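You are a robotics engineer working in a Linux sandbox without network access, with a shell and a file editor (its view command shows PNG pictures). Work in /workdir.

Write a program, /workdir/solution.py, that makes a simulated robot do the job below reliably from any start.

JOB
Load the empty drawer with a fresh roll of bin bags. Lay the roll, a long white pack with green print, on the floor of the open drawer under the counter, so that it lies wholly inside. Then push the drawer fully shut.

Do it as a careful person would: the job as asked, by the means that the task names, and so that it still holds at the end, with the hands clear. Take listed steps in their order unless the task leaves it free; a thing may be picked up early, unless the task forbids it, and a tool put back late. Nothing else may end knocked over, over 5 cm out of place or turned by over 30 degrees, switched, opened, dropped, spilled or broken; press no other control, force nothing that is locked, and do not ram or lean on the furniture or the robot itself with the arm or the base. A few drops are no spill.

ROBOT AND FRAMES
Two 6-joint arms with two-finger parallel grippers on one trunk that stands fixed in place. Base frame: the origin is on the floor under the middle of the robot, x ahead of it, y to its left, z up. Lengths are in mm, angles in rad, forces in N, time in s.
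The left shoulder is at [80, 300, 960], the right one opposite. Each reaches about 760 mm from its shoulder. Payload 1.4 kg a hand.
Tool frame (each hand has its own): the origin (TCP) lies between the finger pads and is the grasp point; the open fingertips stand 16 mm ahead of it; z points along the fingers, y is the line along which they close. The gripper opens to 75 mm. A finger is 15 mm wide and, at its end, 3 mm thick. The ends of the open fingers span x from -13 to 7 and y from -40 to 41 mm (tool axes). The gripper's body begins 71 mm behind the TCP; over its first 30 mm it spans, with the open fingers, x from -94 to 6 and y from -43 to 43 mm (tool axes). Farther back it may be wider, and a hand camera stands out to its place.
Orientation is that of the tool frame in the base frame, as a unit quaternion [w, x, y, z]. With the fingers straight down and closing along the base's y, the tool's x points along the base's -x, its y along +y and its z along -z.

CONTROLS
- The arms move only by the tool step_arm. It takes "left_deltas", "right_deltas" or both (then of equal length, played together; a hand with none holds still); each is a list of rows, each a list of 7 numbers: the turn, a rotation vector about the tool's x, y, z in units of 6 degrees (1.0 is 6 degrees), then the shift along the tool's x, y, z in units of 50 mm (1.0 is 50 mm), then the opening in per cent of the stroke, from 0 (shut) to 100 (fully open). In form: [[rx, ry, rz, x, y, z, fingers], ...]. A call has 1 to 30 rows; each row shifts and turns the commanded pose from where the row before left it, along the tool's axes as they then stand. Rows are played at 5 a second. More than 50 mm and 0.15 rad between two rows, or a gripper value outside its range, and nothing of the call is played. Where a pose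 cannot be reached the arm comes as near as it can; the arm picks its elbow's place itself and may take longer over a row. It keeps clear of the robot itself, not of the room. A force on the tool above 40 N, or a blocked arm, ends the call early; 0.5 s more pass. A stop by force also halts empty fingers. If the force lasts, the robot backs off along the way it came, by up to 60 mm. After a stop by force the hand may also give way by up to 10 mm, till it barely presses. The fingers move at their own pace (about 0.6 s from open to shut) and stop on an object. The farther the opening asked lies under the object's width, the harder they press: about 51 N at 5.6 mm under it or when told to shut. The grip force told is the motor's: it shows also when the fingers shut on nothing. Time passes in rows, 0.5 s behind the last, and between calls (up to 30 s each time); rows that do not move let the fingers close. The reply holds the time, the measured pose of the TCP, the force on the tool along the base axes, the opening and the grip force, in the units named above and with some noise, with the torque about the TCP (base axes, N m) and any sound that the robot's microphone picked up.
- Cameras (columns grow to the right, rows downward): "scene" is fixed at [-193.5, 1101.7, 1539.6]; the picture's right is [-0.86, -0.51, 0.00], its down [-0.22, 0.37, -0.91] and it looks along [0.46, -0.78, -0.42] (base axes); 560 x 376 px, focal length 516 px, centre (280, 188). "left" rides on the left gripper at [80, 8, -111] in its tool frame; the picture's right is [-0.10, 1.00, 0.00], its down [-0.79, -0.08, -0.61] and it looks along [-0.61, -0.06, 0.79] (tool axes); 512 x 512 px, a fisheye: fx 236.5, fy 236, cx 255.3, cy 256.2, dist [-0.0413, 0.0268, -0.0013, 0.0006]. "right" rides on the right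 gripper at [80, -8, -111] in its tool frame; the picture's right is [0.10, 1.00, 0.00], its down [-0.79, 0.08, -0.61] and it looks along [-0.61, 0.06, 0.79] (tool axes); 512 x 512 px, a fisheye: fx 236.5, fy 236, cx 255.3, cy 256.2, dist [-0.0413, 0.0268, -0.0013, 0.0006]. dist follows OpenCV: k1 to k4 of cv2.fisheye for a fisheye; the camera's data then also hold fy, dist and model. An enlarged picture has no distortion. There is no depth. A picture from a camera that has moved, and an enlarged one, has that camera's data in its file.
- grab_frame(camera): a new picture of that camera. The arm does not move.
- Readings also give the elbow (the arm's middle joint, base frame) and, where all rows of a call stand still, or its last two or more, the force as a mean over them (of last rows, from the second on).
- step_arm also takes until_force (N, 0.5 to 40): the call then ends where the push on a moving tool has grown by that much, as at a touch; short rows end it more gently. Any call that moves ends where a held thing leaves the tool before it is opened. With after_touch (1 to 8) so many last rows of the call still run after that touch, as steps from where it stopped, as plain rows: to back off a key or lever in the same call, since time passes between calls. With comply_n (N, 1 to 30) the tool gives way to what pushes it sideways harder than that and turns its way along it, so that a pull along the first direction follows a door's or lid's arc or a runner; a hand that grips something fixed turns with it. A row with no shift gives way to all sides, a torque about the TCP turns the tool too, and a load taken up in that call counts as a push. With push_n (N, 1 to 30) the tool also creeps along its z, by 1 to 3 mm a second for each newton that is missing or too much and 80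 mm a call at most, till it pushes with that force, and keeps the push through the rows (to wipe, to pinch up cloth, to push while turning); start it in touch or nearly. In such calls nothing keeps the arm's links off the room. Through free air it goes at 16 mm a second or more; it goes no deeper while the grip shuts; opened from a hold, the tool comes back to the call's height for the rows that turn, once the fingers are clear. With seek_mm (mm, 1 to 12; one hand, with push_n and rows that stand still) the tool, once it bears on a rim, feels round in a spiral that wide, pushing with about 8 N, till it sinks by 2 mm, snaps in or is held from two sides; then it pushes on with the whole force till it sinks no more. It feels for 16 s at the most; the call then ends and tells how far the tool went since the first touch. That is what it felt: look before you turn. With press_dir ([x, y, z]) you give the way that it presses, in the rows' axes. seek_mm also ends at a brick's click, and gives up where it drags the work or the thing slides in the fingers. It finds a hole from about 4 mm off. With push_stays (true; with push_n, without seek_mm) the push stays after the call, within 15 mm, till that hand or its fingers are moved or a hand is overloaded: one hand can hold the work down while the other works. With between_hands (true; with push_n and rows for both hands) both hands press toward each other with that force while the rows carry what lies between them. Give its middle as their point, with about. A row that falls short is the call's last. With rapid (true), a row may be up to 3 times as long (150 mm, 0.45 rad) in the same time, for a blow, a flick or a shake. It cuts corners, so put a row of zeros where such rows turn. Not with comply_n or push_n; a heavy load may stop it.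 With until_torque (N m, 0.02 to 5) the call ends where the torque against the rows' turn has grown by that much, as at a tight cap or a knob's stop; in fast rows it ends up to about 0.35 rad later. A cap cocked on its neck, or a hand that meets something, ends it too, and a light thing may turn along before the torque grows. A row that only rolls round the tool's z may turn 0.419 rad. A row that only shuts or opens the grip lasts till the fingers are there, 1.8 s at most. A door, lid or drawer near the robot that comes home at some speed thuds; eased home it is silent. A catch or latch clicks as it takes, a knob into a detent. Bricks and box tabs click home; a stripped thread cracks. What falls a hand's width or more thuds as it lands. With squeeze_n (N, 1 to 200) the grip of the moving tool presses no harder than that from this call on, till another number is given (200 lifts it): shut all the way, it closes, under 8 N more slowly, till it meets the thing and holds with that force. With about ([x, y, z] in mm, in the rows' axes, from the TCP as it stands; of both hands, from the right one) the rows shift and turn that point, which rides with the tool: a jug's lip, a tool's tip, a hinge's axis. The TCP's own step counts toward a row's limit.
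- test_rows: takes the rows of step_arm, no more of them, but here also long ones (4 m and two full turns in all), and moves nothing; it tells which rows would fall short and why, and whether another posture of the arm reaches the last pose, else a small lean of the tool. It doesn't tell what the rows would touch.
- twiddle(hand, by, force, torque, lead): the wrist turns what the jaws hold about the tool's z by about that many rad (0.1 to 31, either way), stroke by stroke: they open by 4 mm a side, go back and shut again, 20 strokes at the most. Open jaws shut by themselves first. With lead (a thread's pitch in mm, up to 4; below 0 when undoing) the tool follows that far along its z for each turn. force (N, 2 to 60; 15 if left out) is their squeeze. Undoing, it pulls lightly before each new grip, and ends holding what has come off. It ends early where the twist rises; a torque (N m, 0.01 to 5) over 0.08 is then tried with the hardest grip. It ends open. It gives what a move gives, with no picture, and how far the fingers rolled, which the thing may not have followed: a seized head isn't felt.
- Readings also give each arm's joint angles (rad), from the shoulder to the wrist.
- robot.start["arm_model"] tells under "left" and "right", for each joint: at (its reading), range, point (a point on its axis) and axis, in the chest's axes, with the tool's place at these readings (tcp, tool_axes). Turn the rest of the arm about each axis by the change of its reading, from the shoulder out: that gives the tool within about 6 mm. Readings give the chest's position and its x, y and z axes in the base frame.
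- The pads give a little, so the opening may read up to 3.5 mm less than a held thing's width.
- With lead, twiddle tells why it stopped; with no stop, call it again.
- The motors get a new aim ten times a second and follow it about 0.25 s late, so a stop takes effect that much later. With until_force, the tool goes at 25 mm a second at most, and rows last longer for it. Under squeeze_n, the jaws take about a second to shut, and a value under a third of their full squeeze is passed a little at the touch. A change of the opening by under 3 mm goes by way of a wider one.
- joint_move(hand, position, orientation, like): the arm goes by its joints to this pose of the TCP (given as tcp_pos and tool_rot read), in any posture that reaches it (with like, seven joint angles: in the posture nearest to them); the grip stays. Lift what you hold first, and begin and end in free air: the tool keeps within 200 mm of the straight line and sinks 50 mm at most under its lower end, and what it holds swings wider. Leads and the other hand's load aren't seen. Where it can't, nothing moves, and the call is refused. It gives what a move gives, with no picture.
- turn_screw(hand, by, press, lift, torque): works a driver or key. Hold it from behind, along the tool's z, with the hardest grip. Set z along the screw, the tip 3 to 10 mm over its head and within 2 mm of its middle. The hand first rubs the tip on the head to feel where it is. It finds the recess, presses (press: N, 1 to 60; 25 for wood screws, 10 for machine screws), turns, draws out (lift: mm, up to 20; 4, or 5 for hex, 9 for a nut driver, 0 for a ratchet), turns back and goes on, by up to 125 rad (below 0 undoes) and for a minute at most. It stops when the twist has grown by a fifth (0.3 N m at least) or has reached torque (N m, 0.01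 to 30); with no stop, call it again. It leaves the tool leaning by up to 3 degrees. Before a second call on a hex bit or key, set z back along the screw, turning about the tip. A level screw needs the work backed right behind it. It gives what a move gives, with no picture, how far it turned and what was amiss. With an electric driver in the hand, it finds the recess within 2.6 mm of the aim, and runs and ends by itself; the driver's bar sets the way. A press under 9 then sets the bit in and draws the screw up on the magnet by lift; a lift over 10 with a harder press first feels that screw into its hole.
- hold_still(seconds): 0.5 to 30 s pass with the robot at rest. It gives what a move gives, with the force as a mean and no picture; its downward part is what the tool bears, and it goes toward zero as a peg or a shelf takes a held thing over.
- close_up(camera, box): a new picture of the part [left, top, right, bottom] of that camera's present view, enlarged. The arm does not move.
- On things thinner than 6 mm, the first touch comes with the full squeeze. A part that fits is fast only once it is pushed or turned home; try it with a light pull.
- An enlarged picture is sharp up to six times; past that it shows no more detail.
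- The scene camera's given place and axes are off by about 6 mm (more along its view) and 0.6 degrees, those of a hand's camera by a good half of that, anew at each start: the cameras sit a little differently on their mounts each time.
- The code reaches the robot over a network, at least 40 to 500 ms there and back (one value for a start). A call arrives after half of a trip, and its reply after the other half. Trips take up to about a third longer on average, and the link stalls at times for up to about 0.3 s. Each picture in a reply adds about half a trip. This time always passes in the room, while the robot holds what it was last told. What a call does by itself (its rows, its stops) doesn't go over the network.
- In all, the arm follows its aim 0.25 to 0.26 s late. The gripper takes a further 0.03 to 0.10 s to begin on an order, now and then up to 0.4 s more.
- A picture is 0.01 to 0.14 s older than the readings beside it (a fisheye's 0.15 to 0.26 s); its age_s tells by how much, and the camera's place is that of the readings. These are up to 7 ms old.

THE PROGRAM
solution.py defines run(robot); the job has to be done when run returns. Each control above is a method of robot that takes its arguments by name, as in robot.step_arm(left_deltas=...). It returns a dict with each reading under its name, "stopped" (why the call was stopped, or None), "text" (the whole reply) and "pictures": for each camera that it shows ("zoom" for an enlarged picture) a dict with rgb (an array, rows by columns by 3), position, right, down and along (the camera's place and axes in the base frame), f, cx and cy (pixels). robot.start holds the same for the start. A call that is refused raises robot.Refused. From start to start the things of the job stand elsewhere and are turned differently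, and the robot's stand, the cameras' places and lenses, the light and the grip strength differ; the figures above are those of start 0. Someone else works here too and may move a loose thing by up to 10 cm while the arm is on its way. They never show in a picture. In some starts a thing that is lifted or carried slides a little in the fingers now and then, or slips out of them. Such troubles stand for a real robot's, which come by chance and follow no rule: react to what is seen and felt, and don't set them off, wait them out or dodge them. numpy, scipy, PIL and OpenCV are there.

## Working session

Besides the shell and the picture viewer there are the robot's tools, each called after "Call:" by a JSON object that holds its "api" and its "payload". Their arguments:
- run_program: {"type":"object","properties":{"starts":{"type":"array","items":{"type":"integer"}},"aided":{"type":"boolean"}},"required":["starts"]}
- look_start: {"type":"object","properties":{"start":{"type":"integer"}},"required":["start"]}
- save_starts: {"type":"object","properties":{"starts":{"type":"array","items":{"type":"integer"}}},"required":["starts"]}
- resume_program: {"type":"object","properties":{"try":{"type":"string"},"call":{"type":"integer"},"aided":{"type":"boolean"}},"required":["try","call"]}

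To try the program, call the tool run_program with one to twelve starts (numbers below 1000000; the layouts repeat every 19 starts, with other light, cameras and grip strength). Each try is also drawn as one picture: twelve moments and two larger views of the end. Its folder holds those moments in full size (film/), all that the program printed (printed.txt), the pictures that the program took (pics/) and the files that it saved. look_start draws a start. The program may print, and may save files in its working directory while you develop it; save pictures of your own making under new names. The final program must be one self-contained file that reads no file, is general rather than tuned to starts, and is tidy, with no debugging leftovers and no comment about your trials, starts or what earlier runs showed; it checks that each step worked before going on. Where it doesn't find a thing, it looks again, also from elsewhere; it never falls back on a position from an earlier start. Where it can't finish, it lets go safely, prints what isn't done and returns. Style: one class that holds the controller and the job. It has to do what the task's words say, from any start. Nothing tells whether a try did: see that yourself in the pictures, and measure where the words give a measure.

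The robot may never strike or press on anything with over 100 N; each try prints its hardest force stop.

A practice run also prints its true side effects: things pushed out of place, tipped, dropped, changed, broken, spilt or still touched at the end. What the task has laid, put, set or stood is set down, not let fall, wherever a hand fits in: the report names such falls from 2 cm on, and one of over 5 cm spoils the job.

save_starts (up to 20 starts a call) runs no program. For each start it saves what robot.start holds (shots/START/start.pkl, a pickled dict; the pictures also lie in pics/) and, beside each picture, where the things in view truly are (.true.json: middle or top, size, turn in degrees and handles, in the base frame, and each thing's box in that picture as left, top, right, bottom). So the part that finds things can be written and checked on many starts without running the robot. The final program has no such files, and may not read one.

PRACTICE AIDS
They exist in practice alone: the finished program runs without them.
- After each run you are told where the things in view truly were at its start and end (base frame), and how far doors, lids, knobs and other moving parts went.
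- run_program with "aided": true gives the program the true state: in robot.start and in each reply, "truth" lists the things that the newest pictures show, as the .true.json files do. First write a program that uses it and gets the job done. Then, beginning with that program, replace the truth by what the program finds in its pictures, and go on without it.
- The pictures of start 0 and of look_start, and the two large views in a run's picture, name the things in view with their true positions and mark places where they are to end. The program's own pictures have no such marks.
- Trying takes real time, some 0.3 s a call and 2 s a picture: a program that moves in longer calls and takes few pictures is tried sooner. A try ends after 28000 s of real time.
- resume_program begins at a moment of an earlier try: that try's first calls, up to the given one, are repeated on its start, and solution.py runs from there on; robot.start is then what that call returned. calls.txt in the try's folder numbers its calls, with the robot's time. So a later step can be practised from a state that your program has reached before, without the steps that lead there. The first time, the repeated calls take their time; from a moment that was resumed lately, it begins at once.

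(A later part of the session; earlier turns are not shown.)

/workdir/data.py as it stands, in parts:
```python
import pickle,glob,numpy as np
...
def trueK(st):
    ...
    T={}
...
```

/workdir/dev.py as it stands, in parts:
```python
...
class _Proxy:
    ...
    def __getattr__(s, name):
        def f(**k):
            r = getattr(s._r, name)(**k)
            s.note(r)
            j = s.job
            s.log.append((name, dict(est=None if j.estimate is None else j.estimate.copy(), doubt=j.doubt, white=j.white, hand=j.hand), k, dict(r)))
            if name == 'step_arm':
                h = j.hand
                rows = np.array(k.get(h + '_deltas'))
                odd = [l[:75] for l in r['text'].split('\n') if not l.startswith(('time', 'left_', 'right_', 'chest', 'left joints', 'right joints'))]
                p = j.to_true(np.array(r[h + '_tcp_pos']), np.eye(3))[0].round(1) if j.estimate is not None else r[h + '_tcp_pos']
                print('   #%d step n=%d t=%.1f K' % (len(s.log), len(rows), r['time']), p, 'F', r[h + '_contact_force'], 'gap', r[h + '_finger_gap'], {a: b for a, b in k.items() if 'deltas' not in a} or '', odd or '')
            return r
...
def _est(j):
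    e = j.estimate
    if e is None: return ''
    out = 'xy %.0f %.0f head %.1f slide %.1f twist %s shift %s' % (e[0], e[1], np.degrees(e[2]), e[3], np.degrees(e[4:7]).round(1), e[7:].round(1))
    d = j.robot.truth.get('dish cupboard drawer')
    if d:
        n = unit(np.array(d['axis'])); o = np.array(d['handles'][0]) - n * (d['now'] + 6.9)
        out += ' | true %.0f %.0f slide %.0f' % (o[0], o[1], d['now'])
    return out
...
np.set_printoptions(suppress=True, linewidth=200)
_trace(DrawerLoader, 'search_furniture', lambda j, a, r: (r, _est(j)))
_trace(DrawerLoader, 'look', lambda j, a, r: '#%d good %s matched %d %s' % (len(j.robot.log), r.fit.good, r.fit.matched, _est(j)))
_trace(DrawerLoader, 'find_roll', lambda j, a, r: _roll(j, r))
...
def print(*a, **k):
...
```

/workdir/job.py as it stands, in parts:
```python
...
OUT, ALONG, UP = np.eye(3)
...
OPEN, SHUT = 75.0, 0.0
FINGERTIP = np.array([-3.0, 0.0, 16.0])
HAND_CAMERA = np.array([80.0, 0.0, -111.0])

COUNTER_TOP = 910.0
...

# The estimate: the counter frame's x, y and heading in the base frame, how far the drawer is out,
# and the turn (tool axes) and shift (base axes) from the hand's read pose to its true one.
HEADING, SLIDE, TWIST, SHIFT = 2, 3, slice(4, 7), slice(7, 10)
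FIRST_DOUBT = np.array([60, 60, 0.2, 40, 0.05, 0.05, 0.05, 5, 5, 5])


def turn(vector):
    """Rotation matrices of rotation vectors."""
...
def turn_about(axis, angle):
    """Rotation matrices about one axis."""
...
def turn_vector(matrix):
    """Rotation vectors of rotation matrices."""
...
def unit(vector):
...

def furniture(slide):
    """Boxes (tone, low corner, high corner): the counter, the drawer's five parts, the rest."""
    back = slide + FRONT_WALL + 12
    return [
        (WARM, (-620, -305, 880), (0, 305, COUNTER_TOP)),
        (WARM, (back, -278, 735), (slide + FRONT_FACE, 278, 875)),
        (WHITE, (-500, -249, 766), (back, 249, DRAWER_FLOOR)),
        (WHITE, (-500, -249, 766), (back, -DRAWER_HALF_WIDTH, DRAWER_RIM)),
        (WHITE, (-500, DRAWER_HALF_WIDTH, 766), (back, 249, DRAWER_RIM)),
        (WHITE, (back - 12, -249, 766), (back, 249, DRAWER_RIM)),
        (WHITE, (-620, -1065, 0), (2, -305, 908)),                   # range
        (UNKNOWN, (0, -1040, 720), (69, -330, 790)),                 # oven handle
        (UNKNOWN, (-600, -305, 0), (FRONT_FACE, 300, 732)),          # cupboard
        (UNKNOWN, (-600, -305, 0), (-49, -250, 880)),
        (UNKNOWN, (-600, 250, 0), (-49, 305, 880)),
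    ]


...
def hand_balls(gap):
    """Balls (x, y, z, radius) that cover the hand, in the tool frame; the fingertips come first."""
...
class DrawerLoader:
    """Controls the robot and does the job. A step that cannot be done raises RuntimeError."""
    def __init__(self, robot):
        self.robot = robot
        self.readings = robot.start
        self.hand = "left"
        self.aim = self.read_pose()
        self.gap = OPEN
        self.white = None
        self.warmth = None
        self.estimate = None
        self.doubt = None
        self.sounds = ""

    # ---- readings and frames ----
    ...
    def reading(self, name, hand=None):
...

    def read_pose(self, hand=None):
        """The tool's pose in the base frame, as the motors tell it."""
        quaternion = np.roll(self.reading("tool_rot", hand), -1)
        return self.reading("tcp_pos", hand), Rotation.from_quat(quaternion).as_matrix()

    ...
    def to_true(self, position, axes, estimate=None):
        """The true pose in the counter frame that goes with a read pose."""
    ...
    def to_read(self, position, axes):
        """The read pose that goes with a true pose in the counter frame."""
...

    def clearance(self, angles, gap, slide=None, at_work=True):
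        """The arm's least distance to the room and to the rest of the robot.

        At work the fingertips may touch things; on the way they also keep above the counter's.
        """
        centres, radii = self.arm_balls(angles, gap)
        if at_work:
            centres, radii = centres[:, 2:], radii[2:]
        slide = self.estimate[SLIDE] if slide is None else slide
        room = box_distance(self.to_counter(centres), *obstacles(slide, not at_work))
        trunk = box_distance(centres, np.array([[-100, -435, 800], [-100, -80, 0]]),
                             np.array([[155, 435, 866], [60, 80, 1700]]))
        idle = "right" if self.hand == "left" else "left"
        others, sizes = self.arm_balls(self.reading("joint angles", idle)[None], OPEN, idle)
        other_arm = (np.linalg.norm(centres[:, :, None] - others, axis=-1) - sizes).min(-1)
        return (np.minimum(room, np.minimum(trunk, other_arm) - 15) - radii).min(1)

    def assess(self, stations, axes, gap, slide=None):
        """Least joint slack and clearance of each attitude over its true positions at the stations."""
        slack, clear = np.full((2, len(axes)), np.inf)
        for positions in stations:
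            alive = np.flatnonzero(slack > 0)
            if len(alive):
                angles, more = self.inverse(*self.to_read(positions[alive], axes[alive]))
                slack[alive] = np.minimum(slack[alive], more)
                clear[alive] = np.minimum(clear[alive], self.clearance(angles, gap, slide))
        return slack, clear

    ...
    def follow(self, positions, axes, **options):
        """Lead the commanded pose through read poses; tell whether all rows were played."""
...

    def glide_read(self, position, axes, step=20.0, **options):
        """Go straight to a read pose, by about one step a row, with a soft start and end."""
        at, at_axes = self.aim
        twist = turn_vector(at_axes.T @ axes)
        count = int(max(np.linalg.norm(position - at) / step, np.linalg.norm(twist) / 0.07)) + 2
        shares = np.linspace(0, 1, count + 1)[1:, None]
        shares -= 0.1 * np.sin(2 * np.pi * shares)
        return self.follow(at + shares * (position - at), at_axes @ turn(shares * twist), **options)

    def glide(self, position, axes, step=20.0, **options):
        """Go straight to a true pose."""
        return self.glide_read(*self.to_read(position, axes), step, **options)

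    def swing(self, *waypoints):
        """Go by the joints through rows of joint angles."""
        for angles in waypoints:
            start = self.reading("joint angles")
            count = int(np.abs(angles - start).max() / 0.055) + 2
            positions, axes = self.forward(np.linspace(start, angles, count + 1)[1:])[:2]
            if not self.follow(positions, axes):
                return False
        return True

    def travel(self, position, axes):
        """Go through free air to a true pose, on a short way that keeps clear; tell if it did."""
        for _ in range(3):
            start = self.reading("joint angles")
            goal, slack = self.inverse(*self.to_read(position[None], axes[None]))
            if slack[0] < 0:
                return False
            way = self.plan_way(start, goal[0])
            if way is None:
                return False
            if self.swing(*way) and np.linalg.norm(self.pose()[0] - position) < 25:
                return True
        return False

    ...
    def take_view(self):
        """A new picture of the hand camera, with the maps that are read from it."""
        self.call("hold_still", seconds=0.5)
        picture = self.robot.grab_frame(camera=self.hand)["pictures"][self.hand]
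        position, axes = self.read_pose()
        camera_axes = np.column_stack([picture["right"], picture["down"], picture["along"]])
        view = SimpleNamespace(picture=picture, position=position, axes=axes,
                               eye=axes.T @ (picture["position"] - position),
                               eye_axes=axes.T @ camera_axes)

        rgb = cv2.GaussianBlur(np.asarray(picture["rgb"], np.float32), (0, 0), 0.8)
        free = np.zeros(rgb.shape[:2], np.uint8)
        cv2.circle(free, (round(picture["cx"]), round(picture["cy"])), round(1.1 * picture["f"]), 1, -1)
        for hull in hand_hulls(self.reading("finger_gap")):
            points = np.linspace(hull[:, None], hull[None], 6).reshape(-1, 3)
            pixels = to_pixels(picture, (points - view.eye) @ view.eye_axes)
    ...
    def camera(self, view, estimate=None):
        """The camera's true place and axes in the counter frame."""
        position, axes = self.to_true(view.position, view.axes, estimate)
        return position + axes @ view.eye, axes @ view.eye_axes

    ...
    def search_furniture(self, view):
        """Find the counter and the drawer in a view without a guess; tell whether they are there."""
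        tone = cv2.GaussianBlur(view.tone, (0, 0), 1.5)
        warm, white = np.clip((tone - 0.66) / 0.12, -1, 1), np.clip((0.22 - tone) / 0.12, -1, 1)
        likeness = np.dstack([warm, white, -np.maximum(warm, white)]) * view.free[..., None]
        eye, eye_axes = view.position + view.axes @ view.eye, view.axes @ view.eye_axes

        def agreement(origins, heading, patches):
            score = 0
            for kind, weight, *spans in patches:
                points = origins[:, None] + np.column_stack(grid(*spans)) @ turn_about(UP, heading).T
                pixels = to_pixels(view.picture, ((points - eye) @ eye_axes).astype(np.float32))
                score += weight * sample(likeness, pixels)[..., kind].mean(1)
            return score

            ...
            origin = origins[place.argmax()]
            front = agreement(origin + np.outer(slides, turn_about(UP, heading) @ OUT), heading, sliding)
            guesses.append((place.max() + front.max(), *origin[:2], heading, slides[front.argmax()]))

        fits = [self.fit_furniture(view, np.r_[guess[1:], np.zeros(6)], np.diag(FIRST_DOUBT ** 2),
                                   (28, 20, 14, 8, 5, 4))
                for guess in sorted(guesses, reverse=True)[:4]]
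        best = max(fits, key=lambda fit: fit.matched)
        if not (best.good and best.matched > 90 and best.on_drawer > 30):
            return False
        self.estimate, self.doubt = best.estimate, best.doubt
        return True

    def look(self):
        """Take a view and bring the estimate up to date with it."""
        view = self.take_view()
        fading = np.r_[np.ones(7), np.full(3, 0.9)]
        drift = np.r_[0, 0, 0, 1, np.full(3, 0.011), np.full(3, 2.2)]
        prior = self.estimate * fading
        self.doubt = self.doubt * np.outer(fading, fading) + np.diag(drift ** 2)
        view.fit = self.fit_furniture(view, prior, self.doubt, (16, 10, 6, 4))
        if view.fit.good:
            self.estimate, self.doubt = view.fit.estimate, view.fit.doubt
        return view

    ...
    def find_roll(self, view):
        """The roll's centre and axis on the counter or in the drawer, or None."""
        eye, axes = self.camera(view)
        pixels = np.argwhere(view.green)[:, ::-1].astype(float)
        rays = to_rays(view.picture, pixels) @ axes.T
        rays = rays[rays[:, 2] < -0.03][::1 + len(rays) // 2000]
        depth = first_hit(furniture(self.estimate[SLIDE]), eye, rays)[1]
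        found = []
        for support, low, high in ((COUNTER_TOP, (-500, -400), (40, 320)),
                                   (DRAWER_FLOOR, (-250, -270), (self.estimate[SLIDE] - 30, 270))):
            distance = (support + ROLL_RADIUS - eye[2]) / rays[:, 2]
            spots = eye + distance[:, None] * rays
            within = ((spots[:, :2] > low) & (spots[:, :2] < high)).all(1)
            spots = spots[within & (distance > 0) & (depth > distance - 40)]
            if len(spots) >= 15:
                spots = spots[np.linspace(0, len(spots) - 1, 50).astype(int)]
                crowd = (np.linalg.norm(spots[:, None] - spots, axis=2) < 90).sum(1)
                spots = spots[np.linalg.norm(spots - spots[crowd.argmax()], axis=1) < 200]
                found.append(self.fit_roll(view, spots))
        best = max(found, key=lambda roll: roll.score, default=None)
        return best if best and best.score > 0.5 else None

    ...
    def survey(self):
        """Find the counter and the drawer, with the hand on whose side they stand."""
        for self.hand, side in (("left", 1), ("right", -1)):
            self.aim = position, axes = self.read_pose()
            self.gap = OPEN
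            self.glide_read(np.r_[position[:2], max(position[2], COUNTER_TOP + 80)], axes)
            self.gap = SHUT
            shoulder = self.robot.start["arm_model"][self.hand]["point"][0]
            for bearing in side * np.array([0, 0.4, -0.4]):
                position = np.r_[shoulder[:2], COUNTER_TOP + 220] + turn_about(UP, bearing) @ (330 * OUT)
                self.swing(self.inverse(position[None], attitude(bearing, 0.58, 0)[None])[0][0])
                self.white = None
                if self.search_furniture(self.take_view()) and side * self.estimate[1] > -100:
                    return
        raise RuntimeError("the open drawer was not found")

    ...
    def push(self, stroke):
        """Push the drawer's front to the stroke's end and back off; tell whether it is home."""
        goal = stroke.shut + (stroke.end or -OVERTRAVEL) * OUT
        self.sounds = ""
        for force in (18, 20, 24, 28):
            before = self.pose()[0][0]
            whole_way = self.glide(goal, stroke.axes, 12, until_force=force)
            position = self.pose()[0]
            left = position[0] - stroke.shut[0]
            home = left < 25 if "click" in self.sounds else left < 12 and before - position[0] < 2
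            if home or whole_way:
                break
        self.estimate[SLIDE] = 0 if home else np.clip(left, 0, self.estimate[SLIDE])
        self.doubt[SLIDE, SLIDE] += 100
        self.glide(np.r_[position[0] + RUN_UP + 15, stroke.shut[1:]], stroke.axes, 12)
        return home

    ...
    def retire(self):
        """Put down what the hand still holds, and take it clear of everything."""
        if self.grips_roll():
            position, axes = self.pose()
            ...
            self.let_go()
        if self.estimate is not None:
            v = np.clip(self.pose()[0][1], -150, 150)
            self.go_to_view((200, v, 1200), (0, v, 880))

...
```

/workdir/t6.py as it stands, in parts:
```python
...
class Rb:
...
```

```bash
cd /workdir && cp job.py job_v1.py && python3 - <<'E'
s=open('job.py').read()
def rep(a,b,n=1):
    global s
    assert s.count(a)==n,(a,s.count(a)); s=s.replace(a,b)
rep('''# The estimate: the counter frame's x, y and heading in the base frame, how far the drawer is out,
# and the turn (tool axes) and shift (base axes) from the hand's read pose to its true one.
HEADING, SLIDE, TWIST, SHIFT = 2, 3, slice(4, 7), slice(7, 10)
FIRST_DOUBT = np.array([60, 60, 0.2, 40, 0.05, 0.05, 0.05, 5, 5, 5])
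''','''# The estimate: the counter frame's x, y and heading in the base frame, how far the drawer is out,
# what the readings of the three wrist joints are off by, and a last shift of the hand (base axes).
HEADING, SLIDE, WRIST, SHIFT = 2, 3, slice(4, 7), slice(7, 10)
FIRST_DOUBT = np.array([60, 60, 0.2, 40, 0.05, 0.04, 0.05, 3, 3, 5])
DRIFT = np.array([0, 0, 0, 1, 0.005, 0.005, 0.005, 1.8, 1.8, 1.8])      # from one look to the next
''')
rep('''        self.estimate = None
        self.doubt = None
''','''        self.estimate = np.zeros(10)
        self.doubt = None
''')
a=s.index('    def read_pose(self, hand=None):');b=s.index('    def clearance(self')
s=s[:a]+'''    def read_pose(self):
        """The tool's pose in the base frame, as the motors tell it."""
        quaternion = np.roll(self.reading("tool_rot"), -1)
        return self.reading("tcp_pos"), Rotation.from_quat(quaternion).as_matrix()

    def to_counter(self, points, estimate=None):
        """Points of the base frame in the counter frame."""
        estimate = self.estimate if estimate is None else estimate
        return (points - [*estimate[:2], 0]) @ turn_about(UP, estimate[HEADING])

    def pose(self, angles=None, estimate=None):
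        """The tool's true pose in the counter frame, now or at given joint readings."""
        angles = self.reading("joint angles") if angles is None else angles
        estimate = self.estimate if estimate is None else estimate
        positions, axes = self.forward(angles[None] + np.r_[np.zeros(4), estimate[WRIST]])[:2]
        return (self.to_counter(positions[0] + estimate[SHIFT], estimate),
                turn_about(UP, -estimate[HEADING]) @ axes[0])

    # ---- kinematics and clearance ----

    def forward(self, angles, hand=None):
        """Tool poses, joint places and joint axes (base frame) for rows of joint angles."""
        model = self.robot.start["arm_model"][hand or self.hand]
        chest = np.array(self.robot.start["chest position"])
        hinges = unit(np.array(model["axis"]))
        turns = turn((angles - model["at"]).T[..., None] * hinges[:, None])
        rotation, offset = np.tile(np.eye(3), (len(angles), 1, 1)), np.zeros((len(angles), 3))
        places, directions = [], []
        for point, hinge, change in zip(chest + model["point"], hinges, turns):
            places.append(rotation @ point + offset)
            directions.append(rotation @ hinge)
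            rotation = rotation @ change
            offset = places[-1] - rotation @ point
        left, _, right = np.linalg.svd(np.transpose(model["tool_axes"]))
        return (rotation @ (chest + model["tcp"]) + offset, rotation @ left @ right,
                np.stack(places, 1), np.stack(directions, 1))

    def inverse(self, positions, axes, near=None):
        """Joint readings for true poses, and their slack to the limits (below 0: out of reach)."""
        model = self.robot.start["arm_model"][self.hand]
        low, high = np.transpose(model["range"])
        heading = turn_about(UP, self.estimate[HEADING])
        positions = positions @ heading.T + [*self.estimate[:2], 0] - self.estimate[SHIFT]
        axes = heading @ axes
        angles = np.tile(WORKING_POSTURE if near is None else near, (len(positions), 1))
        if near is None:
            reach = positions - model["point"][0]
            angles[:, 0] = np.arctan2(reach[:, 1], reach[:, 0]) * model["axis"][0][2]
        for _ in range(16):
            at, at_axes, places, directions = self.forward(angles + np.r_[np.zeros(4), self.estimate[WRIST]])
            miss = np.hstack([positions - at, 200 * turn_vector(axes @ at_axes.swapaxes(1, 2))])
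            effect = np.dstack([np.cross(directions, at[:, None] - places), 200 * directions])
            effect[:, high == low] = 0
            pull = np.linalg.solve(effect.swapaxes(1, 2) @ effect + 50 * np.eye(6), miss[..., None])
            step = (effect @ pull)[..., 0]
            step /= np.maximum(1, np.abs(step).max(1, keepdims=True) / 0.5)
            angles = np.clip(angles + step, low, high)
        stretched = np.array([0, 0, 0, 0.35, 0, 0, 0])
        slack = np.minimum(angles - low - stretched, high - angles)[:, high > low].min(1)
        return angles, np.where(np.linalg.norm(miss, axis=1) < 1, slack, -1)

    def arm_balls(self, angles, gap, hand=None):
        """Centres (base frame) and radii of balls that cover the hand and the forearm."""
        position, axes, places, _ = self.forward(angles, hand)
        balls = hand_balls(gap)
        centres = position[:, None] + balls[:, :3] @ axes.swapaxes(1, 2)
        outward = unit(places[:, 5] - position - axes @ [-43, 0, -167])
        links = [places[:, 5] + 25 * outward, *np.linspace(places[:, 3], places[:, 4], 4)]
        return np.hstack([centres, np.stack(links, 1)]), np.r_[balls[:, 3], np.full(5, 42)]

'''+s[b:]
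rep('''        centres, radii = self.arm_balls(angles, gap)
        if at_work:''','''        centres, radii = self.arm_balls(angles + np.r_[np.zeros(4), self.estimate[WRIST]], gap)
        centres += self.estimate[SHIFT]
        if at_work:''')
rep('''FINGERTIP = np.array([-3.0, 0.0, 16.0])
''','''WORKING_POSTURE = np.array([0, 0.4, 0, 1.5, 0.7, np.pi / 2, 0])
FINGERTIP = np.array([-3.0, 0.0, 16.0])
''')
rep('self.inverse(*self.to_read(positions[alive], axes[alive]))','self.inverse(positions[alive], axes[alive])')
rep('self.inverse(*self.to_read(position[None], axes[None]))','self.inverse(position[None], axes[None])')
a=s.index('    def glide_read(');b=s.index('    def swing(')
s=s[:a]+'''    def glide(self, position, axes, step=20.0, **options):
        """Go straight to a true pose, by about one step a row, with a soft start and end."""
        angles = self.inverse(position[None], axes[None], self.reading("joint angles"))[0]
        (goal,), (goal_axes,) = self.forward(angles)[:2]
        at, at_axes = self.aim
        twist = turn_vector(at_axes.T @ goal_axes)
        count = int(max(np.linalg.norm(goal - at) / step, np.linalg.norm(twist) / 0.07)) + 2
        shares = np.linspace(0, 1, count + 1)[1:, None]
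        shares -= 0.1 * np.sin(2 * np.pi * shares)
        return self.follow(at + shares * (goal - at), at_axes @ turn(shares * twist), **options)

'''+s[b:]
rep('''        view = SimpleNamespace(picture=picture, position=position, axes=axes,
''','''        view = SimpleNamespace(picture=picture, angles=self.reading("joint angles"),
''')
rep('self.to_true(view.position, view.axes, estimate)','self.pose(view.angles, estimate)')
rep('''        eye, eye_axes = view.position + view.axes @ view.eye, view.axes @ view.eye_axes
''','''        eye, eye_axes = self.camera(view, np.zeros(10))
''')
rep('''        drift = np.r_[0, 0, 0, 1, np.full(3, 0.011), np.full(3, 2.2)]
''','')
rep('np.diag(drift ** 2)','np.diag(DRIFT ** 2)')
rep('''            self.aim = position, axes = self.read_pose()
            self.gap = OPEN
            self.glide_read(np.r_[position[:2], max(position[2], COUNTER_TOP + 80)], axes)
''','''            self.estimate, self.doubt = np.zeros(10), None
            self.aim = position, axes = self.read_pose()
            self.gap = OPEN
            self.glide(np.r_[position[:2], max(position[2], COUNTER_TOP + 80)], axes)
''')
rep('''                self.white = None
                if self.search_furniture(self.take_view()) and side * self.estimate[1] > -100:
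                    return
''','''                self.white = None
                fit = self.search_furniture(self.take_view())
                if fit and side * fit.estimate[1] > -100:
                    self.estimate, self.doubt = fit.estimate, fit.doubt
                    return
''')
rep('''            self.estimate, self.doubt = np.zeros(10), None
''','')
rep('''"""Find the counter and the drawer in a view without a guess; tell whether they are there."""''','''"""The fit of the counter and the drawer to a view, without a guess; None if they aren't there."""''')
rep('''        if not (best.good and best.matched > 90 and best.on_drawer > 30):
            return False
        self.estimate, self.doubt = best.estimate, best.doubt
        return True
''','''        return best if best.good and best.matched > 90 and best.on_drawer > 30 else None
''')
rep('self.camera(view, np.zeros(10))','self.camera(view)')
rep('if self.estimate is not None:\n            v =','if self.doubt is not None:\n            v =')
rep('home = left < 25 if','home = left < 40 if')
open('job.py','w').write(s)
E
python3 -c "
import pickle;s=pickle.load(open('shots/0/start.pkl','rb'));print(s['arm_model']['left'])"; cat tab.py; python3 tab.py 2>&1 | cut -c1-260 | head -40
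```

```text
{'at': [-0.00454, 0.13736, 0.0, 2.0642, 0.93497, 1.56294, -0.00576], 'range': [[-2.58309, 3.01942], [-1.53589, 2.05949], [0.0, 0.0], [0.03491, 3.05433], [-1.53589, 1.53589], [0.03491, 3.10669], [-2.05949, 2.05949]], 'point': [[60.0, 300.0, -40.9], [80.0, 300.1, 0.0], [80.0, 300.1, 0.0], [116.2, 300.2, 261.5], [349.4, 301.3, 165.5], [389.3, 301.5, 91.7], [349.9, 301.0, 56.2]], 'axis': [[0.0, 0.0, -1.0], [-0.0046, 1.0, 0.0], [0.0, 0.0, 0.0], [-0.0046, 1.0, 0.0], [-0.0046, 1.0, 0.0], [1.0, 0.0046, 0.0049], [-0.005, 0.0079, 1.0]], 'slides': [False, False, False, False, False, False, False], 'tcp': [306.6, 300.1, -75.0], 'tool_axes': [[-1.0, 0.0012, -0.005], [0.0012, 1.0, -0.0078], [0.005, -0.0079, -1.0]]}
import json,pickle,numpy as np
for i in range(19):
    T={}
    for c in ['scene','left','right']:
        for t in json.load(open(f'shots/{i}/pics/000_{c}.true.json'))['things']: T[t['name']]=t
    s=pickle.load(open(f'shots/{i}/start.pkl','rb'))
    r=T.get('roll of trash bags');
    di=([t for n,t in T.items() if n.endswith('inside')] or [{}])[0]
    d=([t for n,t in T.items() if n.endswith('drawer')] or [{}])[0]
    print(i,'roll',r and (r['centre'],r['size'],r['yaw']),'|',di.get('top'),di.get('yaw'),'h',d.get('handles'),d.get('axis'),d.get('now'))
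    print('    L',s['left_tcp_pos'],s['left_tool_rot'],'R',s['right_tcp_pos'],s['right_tool_rot'],'chest',s['chest position'],'cam',s['pictures']['scene']['position'],s['pictures']['scene']['f'])
    print('    ',[ (n,t.get('centre')) for n,t in T.items() if 'drawer' not in n and 'roll of' not in n and 'knob' not in n and 'burner' not in n and 'range' not in n])
0 roll ([572.0, 267.0, 937.0], [190.0, 50.0, 53.0], 137.0) | [648.0, 169.0, 768.0] -45.0 h [[429.0, -51.0, 804.0]] [-0.71, -0.71, 0.0] 280.0
    L [306.5, 300.0, 885.2] [0.003, 0.001, 1.0, -0.004] R [397.3, -298.3, 884.2] [0.002, -0.003, 1.0, 0.003] chest [-0.0, 0.2, 960.0] cam [-193.5 1101.7 1539.6] 516.5
     [('serving spoon', [627.0, 462.0, 921.0]), ('wooden spoon', [698.0, 419.0, 918.0])]
1 roll ([500.0, 354.0, 937.0], [190.0, 50.0, 53.0], -45.0) | [613.0, 204.0, 768.0] -45.0 h [[393.0, -16.0, 804.0]] [-0.71, -0.71, 0.0] 280.0
    L [196.4, 522.1, 980.9] [-0.008, -0.001, 1.0, -0.002] R [308.5, -302.2, 884.8] [0.006, 0.0, 1.0, -0.003] chest [0.1, 0.0, 959.9] cam [-395.   726.2 1433.4] 516.5
     [('serving spoon', [561.0, 528.0, 921.0]), ('wooden spoon', [631.0, 486.0, 918.0])]
2 roll ([564.0, 573.0, 937.0], [190.0, 50.0, 53.0], -45.0) | [648.0, 452.0, 768.0] -45.0 h [[429.0, 232.0, 804.0]] [-0.71, -0.71, 0.0] 280.0
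    L [306.0, 301.9, 884.6] [0.002, 0.001, 1.0, 0.003] R [245.6, -312.8, 876.6] [0.338, -0.126, 0.931, -0.052] chest [0.1, 0.1, 959.9] cam [-752.8  911.6 1389. ] 516.5
     []
3 roll ([557.0, 276.0, 937.0], [190.0, 50.0, 53.0], -41.0) | None None h [[429.0, -51.0, 804.0]] [-0.71, -0.71, 0.0] 280.0
    L [236.1, 494.2, 968.5] [-0.002, -0.002, 1.0, 0.004] R [316.2, -103.6, 970.7] [0.0, -0.001, 1.0, 0.004] chest [-0.0, -0.0, 960.1] cam [-282.   846.1 1124.2] 516.5
     []
4 roll ([563.0, 574.0, 937.0], [190.0, 50.0, 53.0], -45.0) | [648.0, 452.0, 768.0] -45.0 h [[429.0, 232.0, 804.0]] [-0.71, -0.71, 0.0] 280.0
    L [307.7, 297.9, 884.8] [0.004, 0.004, 1.0, -0.004] R [239.9, -311.5, 873.3] [0.331, -0.131, 0.933, -0.048] chest [0.1, -0.0, 960.0] cam [-468.8  654.6 1407.2] 516.5
     []
5 roll ([454.0, 400.0, 937.0], [190.0, 50.0, 53.0], -45.0) | [578.0, 240.0, 768.0] -45.0 h [[358.0, 20.0, 804.0]] [-0.71, -0.71, 0.0] 280.0
    L [175.5, 531.4, 981.4] [-0.008, -0.003, 1.0, -0.004] R [388.6, -218.9, 885.6] [0.004, -0.003, 1.0, 0.003] chest [-0.0, 0.0, 959.9] cam [-563.2  605.8 1215.4] 516.5
     [('serving spoon', [515.0, 574.0, 921.0]), ('wooden spoon', [585.0, 532.0, 918.0])]
6 roll ([540.0, 287.0, 937.0], [190.0, 50.0, 53.0], -39.0) | [578.0, 240.0, 768.0] -45.0 h [[358.0, 20.0, 804.0]] [-0.71, -0.71, 0.0] 280.0
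    L [306.2, 300.3, 886.3] [0.002, -0.002, 1.0, -0.005] R [387.9, -219.2, 885.6] [0.003, -0.003, 1.0, 0.004] chest [-0.1, 0.0, 959.9] cam [-531.3  956.2 1218.6] 516.5
     [('serving spoon', [604.0, 485.0, 921.0]), ('wooden spoon', [675.0, 443.0, 918.0])]
7 roll ([476.0, 378.0, 937.0], [190.0, 50.0, 53.0], -45.0) | [578.0, 240.0, 768.0] -45.0 h [[358.0, 20.0, 804.0]] [-0.71, -0.71, 0.0] 280.0
    L [178.7, 530.5, 980.7] [-0.009, -0.002, 1.0, -0.002] R [386.3, -224.8, 885.6] [-0.002, -0.001, 1.0, -0.004] chest [0.1, -0.0, 959.8] cam [-754.6  932.4 1366. ] 516.5
     [('serving spoon', [537.0, 552.0, 921.0]), ('wooden spoon', [607.0, 510.0, 918.0])]
8 roll ([566.0, 274.0, 937.0], [190.0, 50.0, 53.0], -46.0) | [613.0, 204.0, 768.0] -45.0 h [[393.0, -16.0, 804.0]] [-0.71, -0.71, 0.0] 280.0
    L [305.5, 302.4, 885.0] [0.0, -0.001, 1.0, 0.004] R [305.8, -302.3, 884.4] [0.0, 0.0, 1.0, -0.003] chest [-0.1, -0.0, 960.1] cam [-976.3 1649.4 1730.4] 516.5
     [('serving spoon', [594.0, 495.0, 921.0]), ('wooden spoon', [665.0, 453.0, 918.0])]
9 roll ([618.0, 270.0, 937.0], [190.0, 50.0, 53.0], 142.0) | [648.0, 240.0, 768.0] -45.0 h [[429.0, 20.0, 804.0]] [-0.71, -0.71, 0.0] 280.0
    L [398.1, 299.0, 884.9] [0.002, 0.004, 1.0, 0.004] R [306.0, -298.2, 884.2] [0.001, -0.005, 1.0, 0.002] chest [0.1, -0.2, 960.0] cam [-421.8 1036.  1271.9] 516.5
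     [('serving spoon', [672.0, 530.0, 921.0]), ('wooden spoon', [742.0, 488.0, 918.0]), ('trivet', [841.0, 304.0, 919.0])]
10 roll ([603.0, 233.0, 937.0], [190.0, 50.0, 53.0], 135.0) | [578.0, 240.0, 768.0] -45.0 h [[358.0, 20.0, 804.0]] [-0.71, -0.71, 0.0] 280.0
    L [307.1, 297.8, 886.5] [0.003, 0.004, 1.0, -0.004] R [387.9, -221.5, 885.7] [0.002, -0.001, 1.0, 0.004] chest [-0.0, -0.0, 960.0] cam [ 178.2  258.3 1920.6] 516.5
     [('serving spoon', [601.0, 488.0, 921.0]), ('wooden spoon', [672.0, 445.0, 918.0])]
11 roll ([693.0, 353.0, 937.0], [190.0, 50.0, 53.0], -39.0) | [719.0, 310.0, 768.0] -45.0 h [[499.0, 91.0, 804.0]] [-0.71, -0.71, 0.0] 280.0
    L [305.3, 302.0, 887.9] [0.0, 0.001, 1.0, 0.003] R [306.1, -300.2, 884.3] [0.001, -0.005, 1.0, -0.003] chest [-0.1, -0.1, 959.9] cam [-1092.5   758.5  1492.4] 516.5
     []
12 roll ([575.0, 350.0, 937.0], [190.0, 50.0, 53.0], -45.0) | [684.0, 204.0, 768.0] -45.0 h [[464.0, -16.0, 804.0]] [-0.71, -0.71, 0.0] 280.0
    L [253.2, 549.8, 933.1] [0.1, 0.023, 0.99, 0.094] R [398.0, -299.1, 884.4] [0.003, -0.003, 1.0, 0.003] chest [-0.1, -0.2, 960.0] cam [-704.2  849.9 1449.4] 516.5
     [('serving spoon', [636.0, 524.0, 921.0]), ('frying pan', [71.0, 989.0, 998.0])]
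13 roll ([483.0, 604.0, 937.0], [190.0, 50.0, 53.0], 0.0) | [639.0, 578.0, 768.0] 0.0 h [[639.0, 267.0, 804.0]] [0.0, -1.0, 0.0] 280.0
```

```bash
cd /workdir && export OMP_NUM_THREADS=1 OPENBLAS_NUM_THREADS=1 && python3 - <<'E'
s=open('job.py').read()
def rep(a,b,n=1):
    global s
    assert s.count(a)==n,(a,s.count(a)); s=s.replace(a,b)
rep('            effect[:, high == low] = 0\n','')
rep('''        left, _, right = np.linalg.svd(np.transpose(model["tool_axes"]))
        return (rotation @ (chest + model["tcp"]) + offset, rotation @ left @ right,
''','''        return (rotation @ (chest + model["tcp"]) + offset, rotation @ np.transpose(model["tool_axes"]),
''')
rep('angles[None] + np.r_[np.zeros(4), estimate[WRIST]]','true_angles(angles[None], estimate)')
rep('angles + np.r_[np.zeros(4), self.estimate[WRIST]]','true_angles(angles, self.estimate)',2)
rep('''def furniture(slide):''','''def true_angles(readings, estimate):
    """The joint angles that go with rows of joint readings."""
    return readings + np.r_[np.zeros(4), estimate[WRIST]]


def furniture(slide):''')
open('job.py','w').write(s)
s=open('dev.py').read()
rep("p = j.to_true(np.array(r[h + '_tcp_pos']), np.eye(3))[0].round(1) if j.estimate is not None else r[h + '_tcp_pos']","p = j.pose(np.array(r[h + '_joint angles']))[0].round(1)")
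rep("lambda j, a, r: (r, _est(j)))\n_trace(DrawerLoader, 'look'","lambda j, a, r: r and r.matched)\n_trace(DrawerLoader, 'look'")
rep("twist %s","wrist %s")
rep("hand=j.hand)","hand=j.hand, v=2)")
open('dev.py','w').write(s)
E
cat > t19.py <<'E'
# re-run the filter on recorded pictures
from t6 import *
from t10 import true_roll
import glob
def refilter(d):
    st=int(d.split('start')[-1]);r=Rb();r.start=pickle.load(open(f'shots/{st%19}/start.pkl','rb'));j=DrawerLoader(r)
    L=pickle.load(open(d+'/log.pkl','rb'));last=None
    for i,(name,tag,k,rep) in enumerate(L):
        if 'left_tcp_pos' in rep: r.read=rep
        if isinstance(tag,dict) and tag['est'] is not None and j.doubt is not None and last is not None and abs(tag['est'][3]-last)>30:
            j.estimate[3]=tag['est'][3];j.doubt[3,3]+=100
        if isinstance(tag,dict) and tag['est'] is not None and tag['doubt'] is not None: last=tag['est'][3]
        if name=='grab_frame' and k['camera']=='left':
            r.pic=rep['pictures']['left']
            if j.doubt is None:
                j.white=None;v=j.take_view();v.fit=j.search_furniture(v)
                if not v.fit: continue
                j.estimate,j.doubt=v.fit.estimate,v.fit.doubt;v.before=j.pose()[0]
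            else:
                j.readings=r.read;b=j.pose()[0];v=j.look();v.before=b
            yield i+1,j,v,rep
if __name__=='__main__':
  for d in sorted(glob.glob('runs/'+sys.argv[1])):
    st=int(d.split('start')[-1]);o,K,_=trueK(st);print('==',d[5:])
    for i,j,v,rep in refilter(d):
        e=j.estimate;dr=[t['now'] for t in rep.get('truth') or [] if t['name']=='dish cupboard drawer']
        print(i,v.fit.good,v.fit.matched,'xy',e[:2]-o[:2],'head %.1f'%((np.degrees(e[2]-np.arctan2(K[1,0],K[0,0]))+180)%360-180),'slide %.0f'%e[3],dr,'wrist',np.degrees(e[WRIST]),'shift',e[SHIFT],'jump',j.pose()[0]-v.before)
E
time python3 t19.py '006_*'
```

```text
== 006_start11
4 True 196 xy [21.7 -6.2] head 0.7 slide 277 [280.0] wrist [-2.9 -0.3 -0.2] shift [-0.1 -0.1  2.5] jump [0. 0. 0.]
6 True 198 xy [22.7 -4.6] head 0.6 slide 277 [280.0] wrist [-2.9 -0.3 -0.4] shift [-0.2 -0.3  3.8] jump [2.1 0.7 1.3]
9 True 111 xy [25.3 -0. ] head 0.4 slide 280 [280.0] wrist [-3.   0.2 -0.6] shift [-0.2 -0.4  3.8] jump [4.5 0.4 0.1]
14 True 54 xy [25.3 -0.7] head 0.3 slide 280 [280.0] wrist [-3.   0.3 -0.8] shift [ 0.1 -0.2  3.3] jump [-0.9 -0.7 -0.5]
24 True 44 xy [24.9 -1.8] head 0.1 slide 281 [280.0] wrist [-2.7  0.3 -0.9] shift [0.3 0.2 3.5] jump [-1.  -1.  -0.4]
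29 True 84 xy [24.7 -0.4] head 0.2 slide 281 [280.0] wrist [-2.7  0.5 -1. ] shift [ 0.4 -0.1  3.9] jump [0.5 0.8 1.1]
== 006_start15
4 True 164 xy [21.8 -3.8] head -0.5 slide 282 [280.0] wrist [-6.  -1.2  0.7] shift [-0.2  0.   0.9] jump [0. 0. 0.]
6 True 164 xy [22.4 -4.1] head -0.5 slide 282 [280.0] wrist [-6.1 -1.3  0.7] shift [-0.3  0.   0.3] jump [ 0.1 -0.3 -0.4]
9 True 159 xy [19.5 -5.4] head -1.2 slide 281 [280.0] wrist [-5.9 -1.5  0.3] shift [0.2 0.  2.3] jump [-0.4  1.1  1.9]
14 True 99 xy [19.3 -5. ] head -1.1 slide 281 [280.0] wrist [-5.9 -1.4  0.4] shift [0.6 0.1 2.3] jump [-0.8  0.4 -0. ]
25 True 50 xy [21.3 -2.6] head -0.1 slide 280 [280.0] wrist [-5.6 -1.1  1.3] shift [ 0.2 -0.1  0.9] jump [ 2.9 -3.5 -1.7]
30 True 118 xy [19.7 -4.9] head -1.0 slide 278 [280.0] wrist [-5.4 -1.4  0.3] shift [ 0.4  0.  -2.2] jump [-2.1  3.7 -3.3]
34 True 99 xy [20.1 -4.3] head -0.8 slide 71 [70.4] wrist [-5.3 -1.5  0.3] shift [-0.3 -0.6 -1.6] jump [ 1.6 -0.1  0.3]
39 True 41 xy [19.9 -3.8] head -0.8 slide 72 [70.4] wrist [-5.3 -1.3  0.3] shift [ 0.4 -1.2 -0.6] jump [-0.1  1.4  1.5]
== 006_start17
4 True 216 xy [-14.4   1. ] head -1.2 slide 286 [280.0] wrist [ 3.1 -0.2  0.7] shift [ 0.1 -0.  -1.6] jump [0. 0. 0.]
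6 True 214 xy [-14.7   0.5] head -1.1 slide 286 [280.0] wrist [ 3.1 -0.3  0.7] shift [ 0.1 -0.1 -2. ] jump [-0.6  0.1 -0.4]
9 True 201 xy [-19.6  -2.5] head -1.3 slide 285 [280.0] wrist [ 3.4 -0.5  0.7] shift [ 2.  -0.1 -3.1] jump [-5.3  1.8 -1.4]
14 True 79 xy [-19.1  -1.6] head -1.2 slide 285 [280.0] wrist [ 3.2 -0.3  0.8] shift [ 2.2 -0.4 -3.6] jump [ 0.1  1.  -0.3]
25 True 42 xy [-16.7   0.4] head -0.5 slide 283 [280.0] wrist [ 3.6 -0.3  1.5] shift [ 1.3 -0.7 -7.6] jump [ 3.9 -3.3 -4.5]
30 True 54 xy [-15.1   1.7] head -0.1 slide 282 [280.0] wrist [ 3.3 -0.1  2.1] shift [ 1.1 -0.3 -8.7] jump [ 1.5 -2.2 -1.2]
34 True 51 xy [-15.3   1.6] head -0.1 slide 78 [72.7] wrist [ 3.4 -0.2  2. ] shift [ 1.3 -0.1 -7.9] jump [-0.4 -0.1  0.6]
39 True 73 xy [-15.3   0.8] head -0.3 slide 79 [72.7] wrist [ 3.5 -0.2  1.8] shift [ 0.5  0.5 -8.3] jump [ 0.1 -1.3 -0.5]
== 006_start2
4 True 203 xy [ 2.4 -9.7] head -0.3 slide 278 [280.0] wrist [-0.9 -1.4  1.9] shift [-0.   0.   1.7] jump [0. 0. 0.]
6 True 202 xy [  2.4 -10.2] head -0.3 slide 278 [280.0] wrist [-0.9 -1.5  1.9] shift [-0.   0.1  1.9] jump [-0.3 -0.5  0.3]
9 True 127 xy [-0.2 -4.4] head -0.4 slide 279 [280.0] wrist [-0.6 -1.2  1.9] shift [-0.1 -0.6  3.5] jump [3.8 5.4 0.9]
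11 True 127 xy [-0.2 -4.7] head -0.5 slide 279 [280.0] wrist [-0.7 -1.2  1.8] shift [-0.  -0.6  3.4] jump [ 0. -0. -0.]
14 True 111 xy [-0.3 -5. ] head -0.6 slide 279 [280.0] wrist [-0.7 -1.2  1.8] shift [ 0.1 -0.5  3.2] jump [-0.4 -0.2 -0.2]
19 True 56 xy [ 0.1 -4.1] head -0.6 slide 279 [280.0] wrist [-0.8 -1.   1.8] shift [-0.8 -1.3  2.8] jump [ 1.5 -0.1 -0.4]
29 True 43 xy [ 0.4 -3.5] head -0.4 slide 278 [280.0] wrist [-0.7 -1.1  2. ] shift [-1.4 -1.8  2.4] jump [ 1.8 -0.1 -0.6]
34 True 28 xy [ 0.7 -2.6] head -0.2 slide 278 [280.0] wrist [-0.8 -0.8  2. ] shift [-1.9 -1.9  3.2] jump [ 1.6 -1.3  1.3]
== 006_start4
4 True 200 xy [-18.8   6.1] head 1.6 slide 280 [280.0] wrist [ 3.6 -0.8  1. ] shift [ 0.2  0.1 -4. ] jump [0. 0. 0.]
6 True 200 xy [-18.2   4.4] head 1.7 slide 280 [280.0] wrist [ 3.5 -0.8  1.1] shift [ 0.2  0.2 -4.9] jump [-1.1 -1.6 -0.7]
9 True 123 xy [-14.3  -4.6] head 0.1 slide 279 [280.0] wrist [ 3.5 -1.4 -0.2] shift [ 0.2  0.6 -5.9] jump [ 0.2 -8.5 -0. ]
11 True 133 xy [-12.6  -7.9] head -0.2 slide 278 [280.0] wrist [ 3.5 -1.5 -0.5] shift [-0.3  1.  -5.7] jump [ 0.1 -4.1  0.3]
14 True 173 xy [-12.3  -8.4] head -0.3 slide 278 [280.0] wrist [ 3.7 -1.5 -0.6] shift [-0.5  1.2 -5.4] jump [ 0.7 -0.8  0. ]
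19 True 97 xy [-12.   -9.2] head -0.4 slide 278 [280.0] wrist [ 3.7 -1.5 -0.7] shift [-0.8  1.6 -5.4] jump [-0.3 -1.3  0.1]
29 True 46 xy [-11.4  -8.8] head -0.2 slide 278 [280.0] wrist [ 3.7 -1.7 -0.3] shift [-1.5  0.8 -6.7] jump [ 2.3 -0.1 -1.6]
34 False 14 xy [-11.4  -8.8] head -0.2 slide 278 [280.0] wrist [ 3.7 -1.7 -0.3] shift [-1.5  0.8 -6.7] jump [0. 0. 0.]
== 006_start9
4 True 200 xy [-7.7  4.8] head -0.3 slide 279 [280.0] wrist [ 1.4  2.4 -2.5] shift [ 0.1 -0.  -1.3] jump [0. 0. 0.]
6 True 197 xy [-6.7  5.8] head -0.3 slide 279 [280.0] wrist [ 1.2  2.5 -2.6] shift [ 0.2  0.1 -1.4] jump [0.5 0.3 0.2]
9 True 97 xy [-6.1 10.5] head 0.4 slide 280 [280.0] wrist [ 1.4  3.1 -1.8] shift [ 0.2 -0.  -0.9] jump [2.5 1.4 0. ]
14 True 72 xy [-7.  9.] head 0.2 slide 280 [280.0] wrist [ 1.5  2.9 -1.9] shift [0.5 0.3 0.2] jump [-1.4 -0.3  1.1]
24 True 46 xy [-6.9  9.2] head 0.4 slide 280 [280.0] wrist [ 1.6  2.8 -1.7] shift [ 0.2 -0.1 -1.1] jump [ 1.2 -0.4 -1.6]
29 True 91 xy [-8.2 13.8] head 1.1 slide 279 [280.0] wrist [ 1.4  3.6 -1.2] shift [ 2.8 -1.5 -1.5] jump [-2.1  4.5  0.3]
real	0m37.516s
user	0m37.022s
sys	0m0.341s
```

```bash
cd /workdir && cat job.py dev.py > solution.py && python3 -c "import solution" ; rm -f trace.txt
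```

```text
(no output)
```

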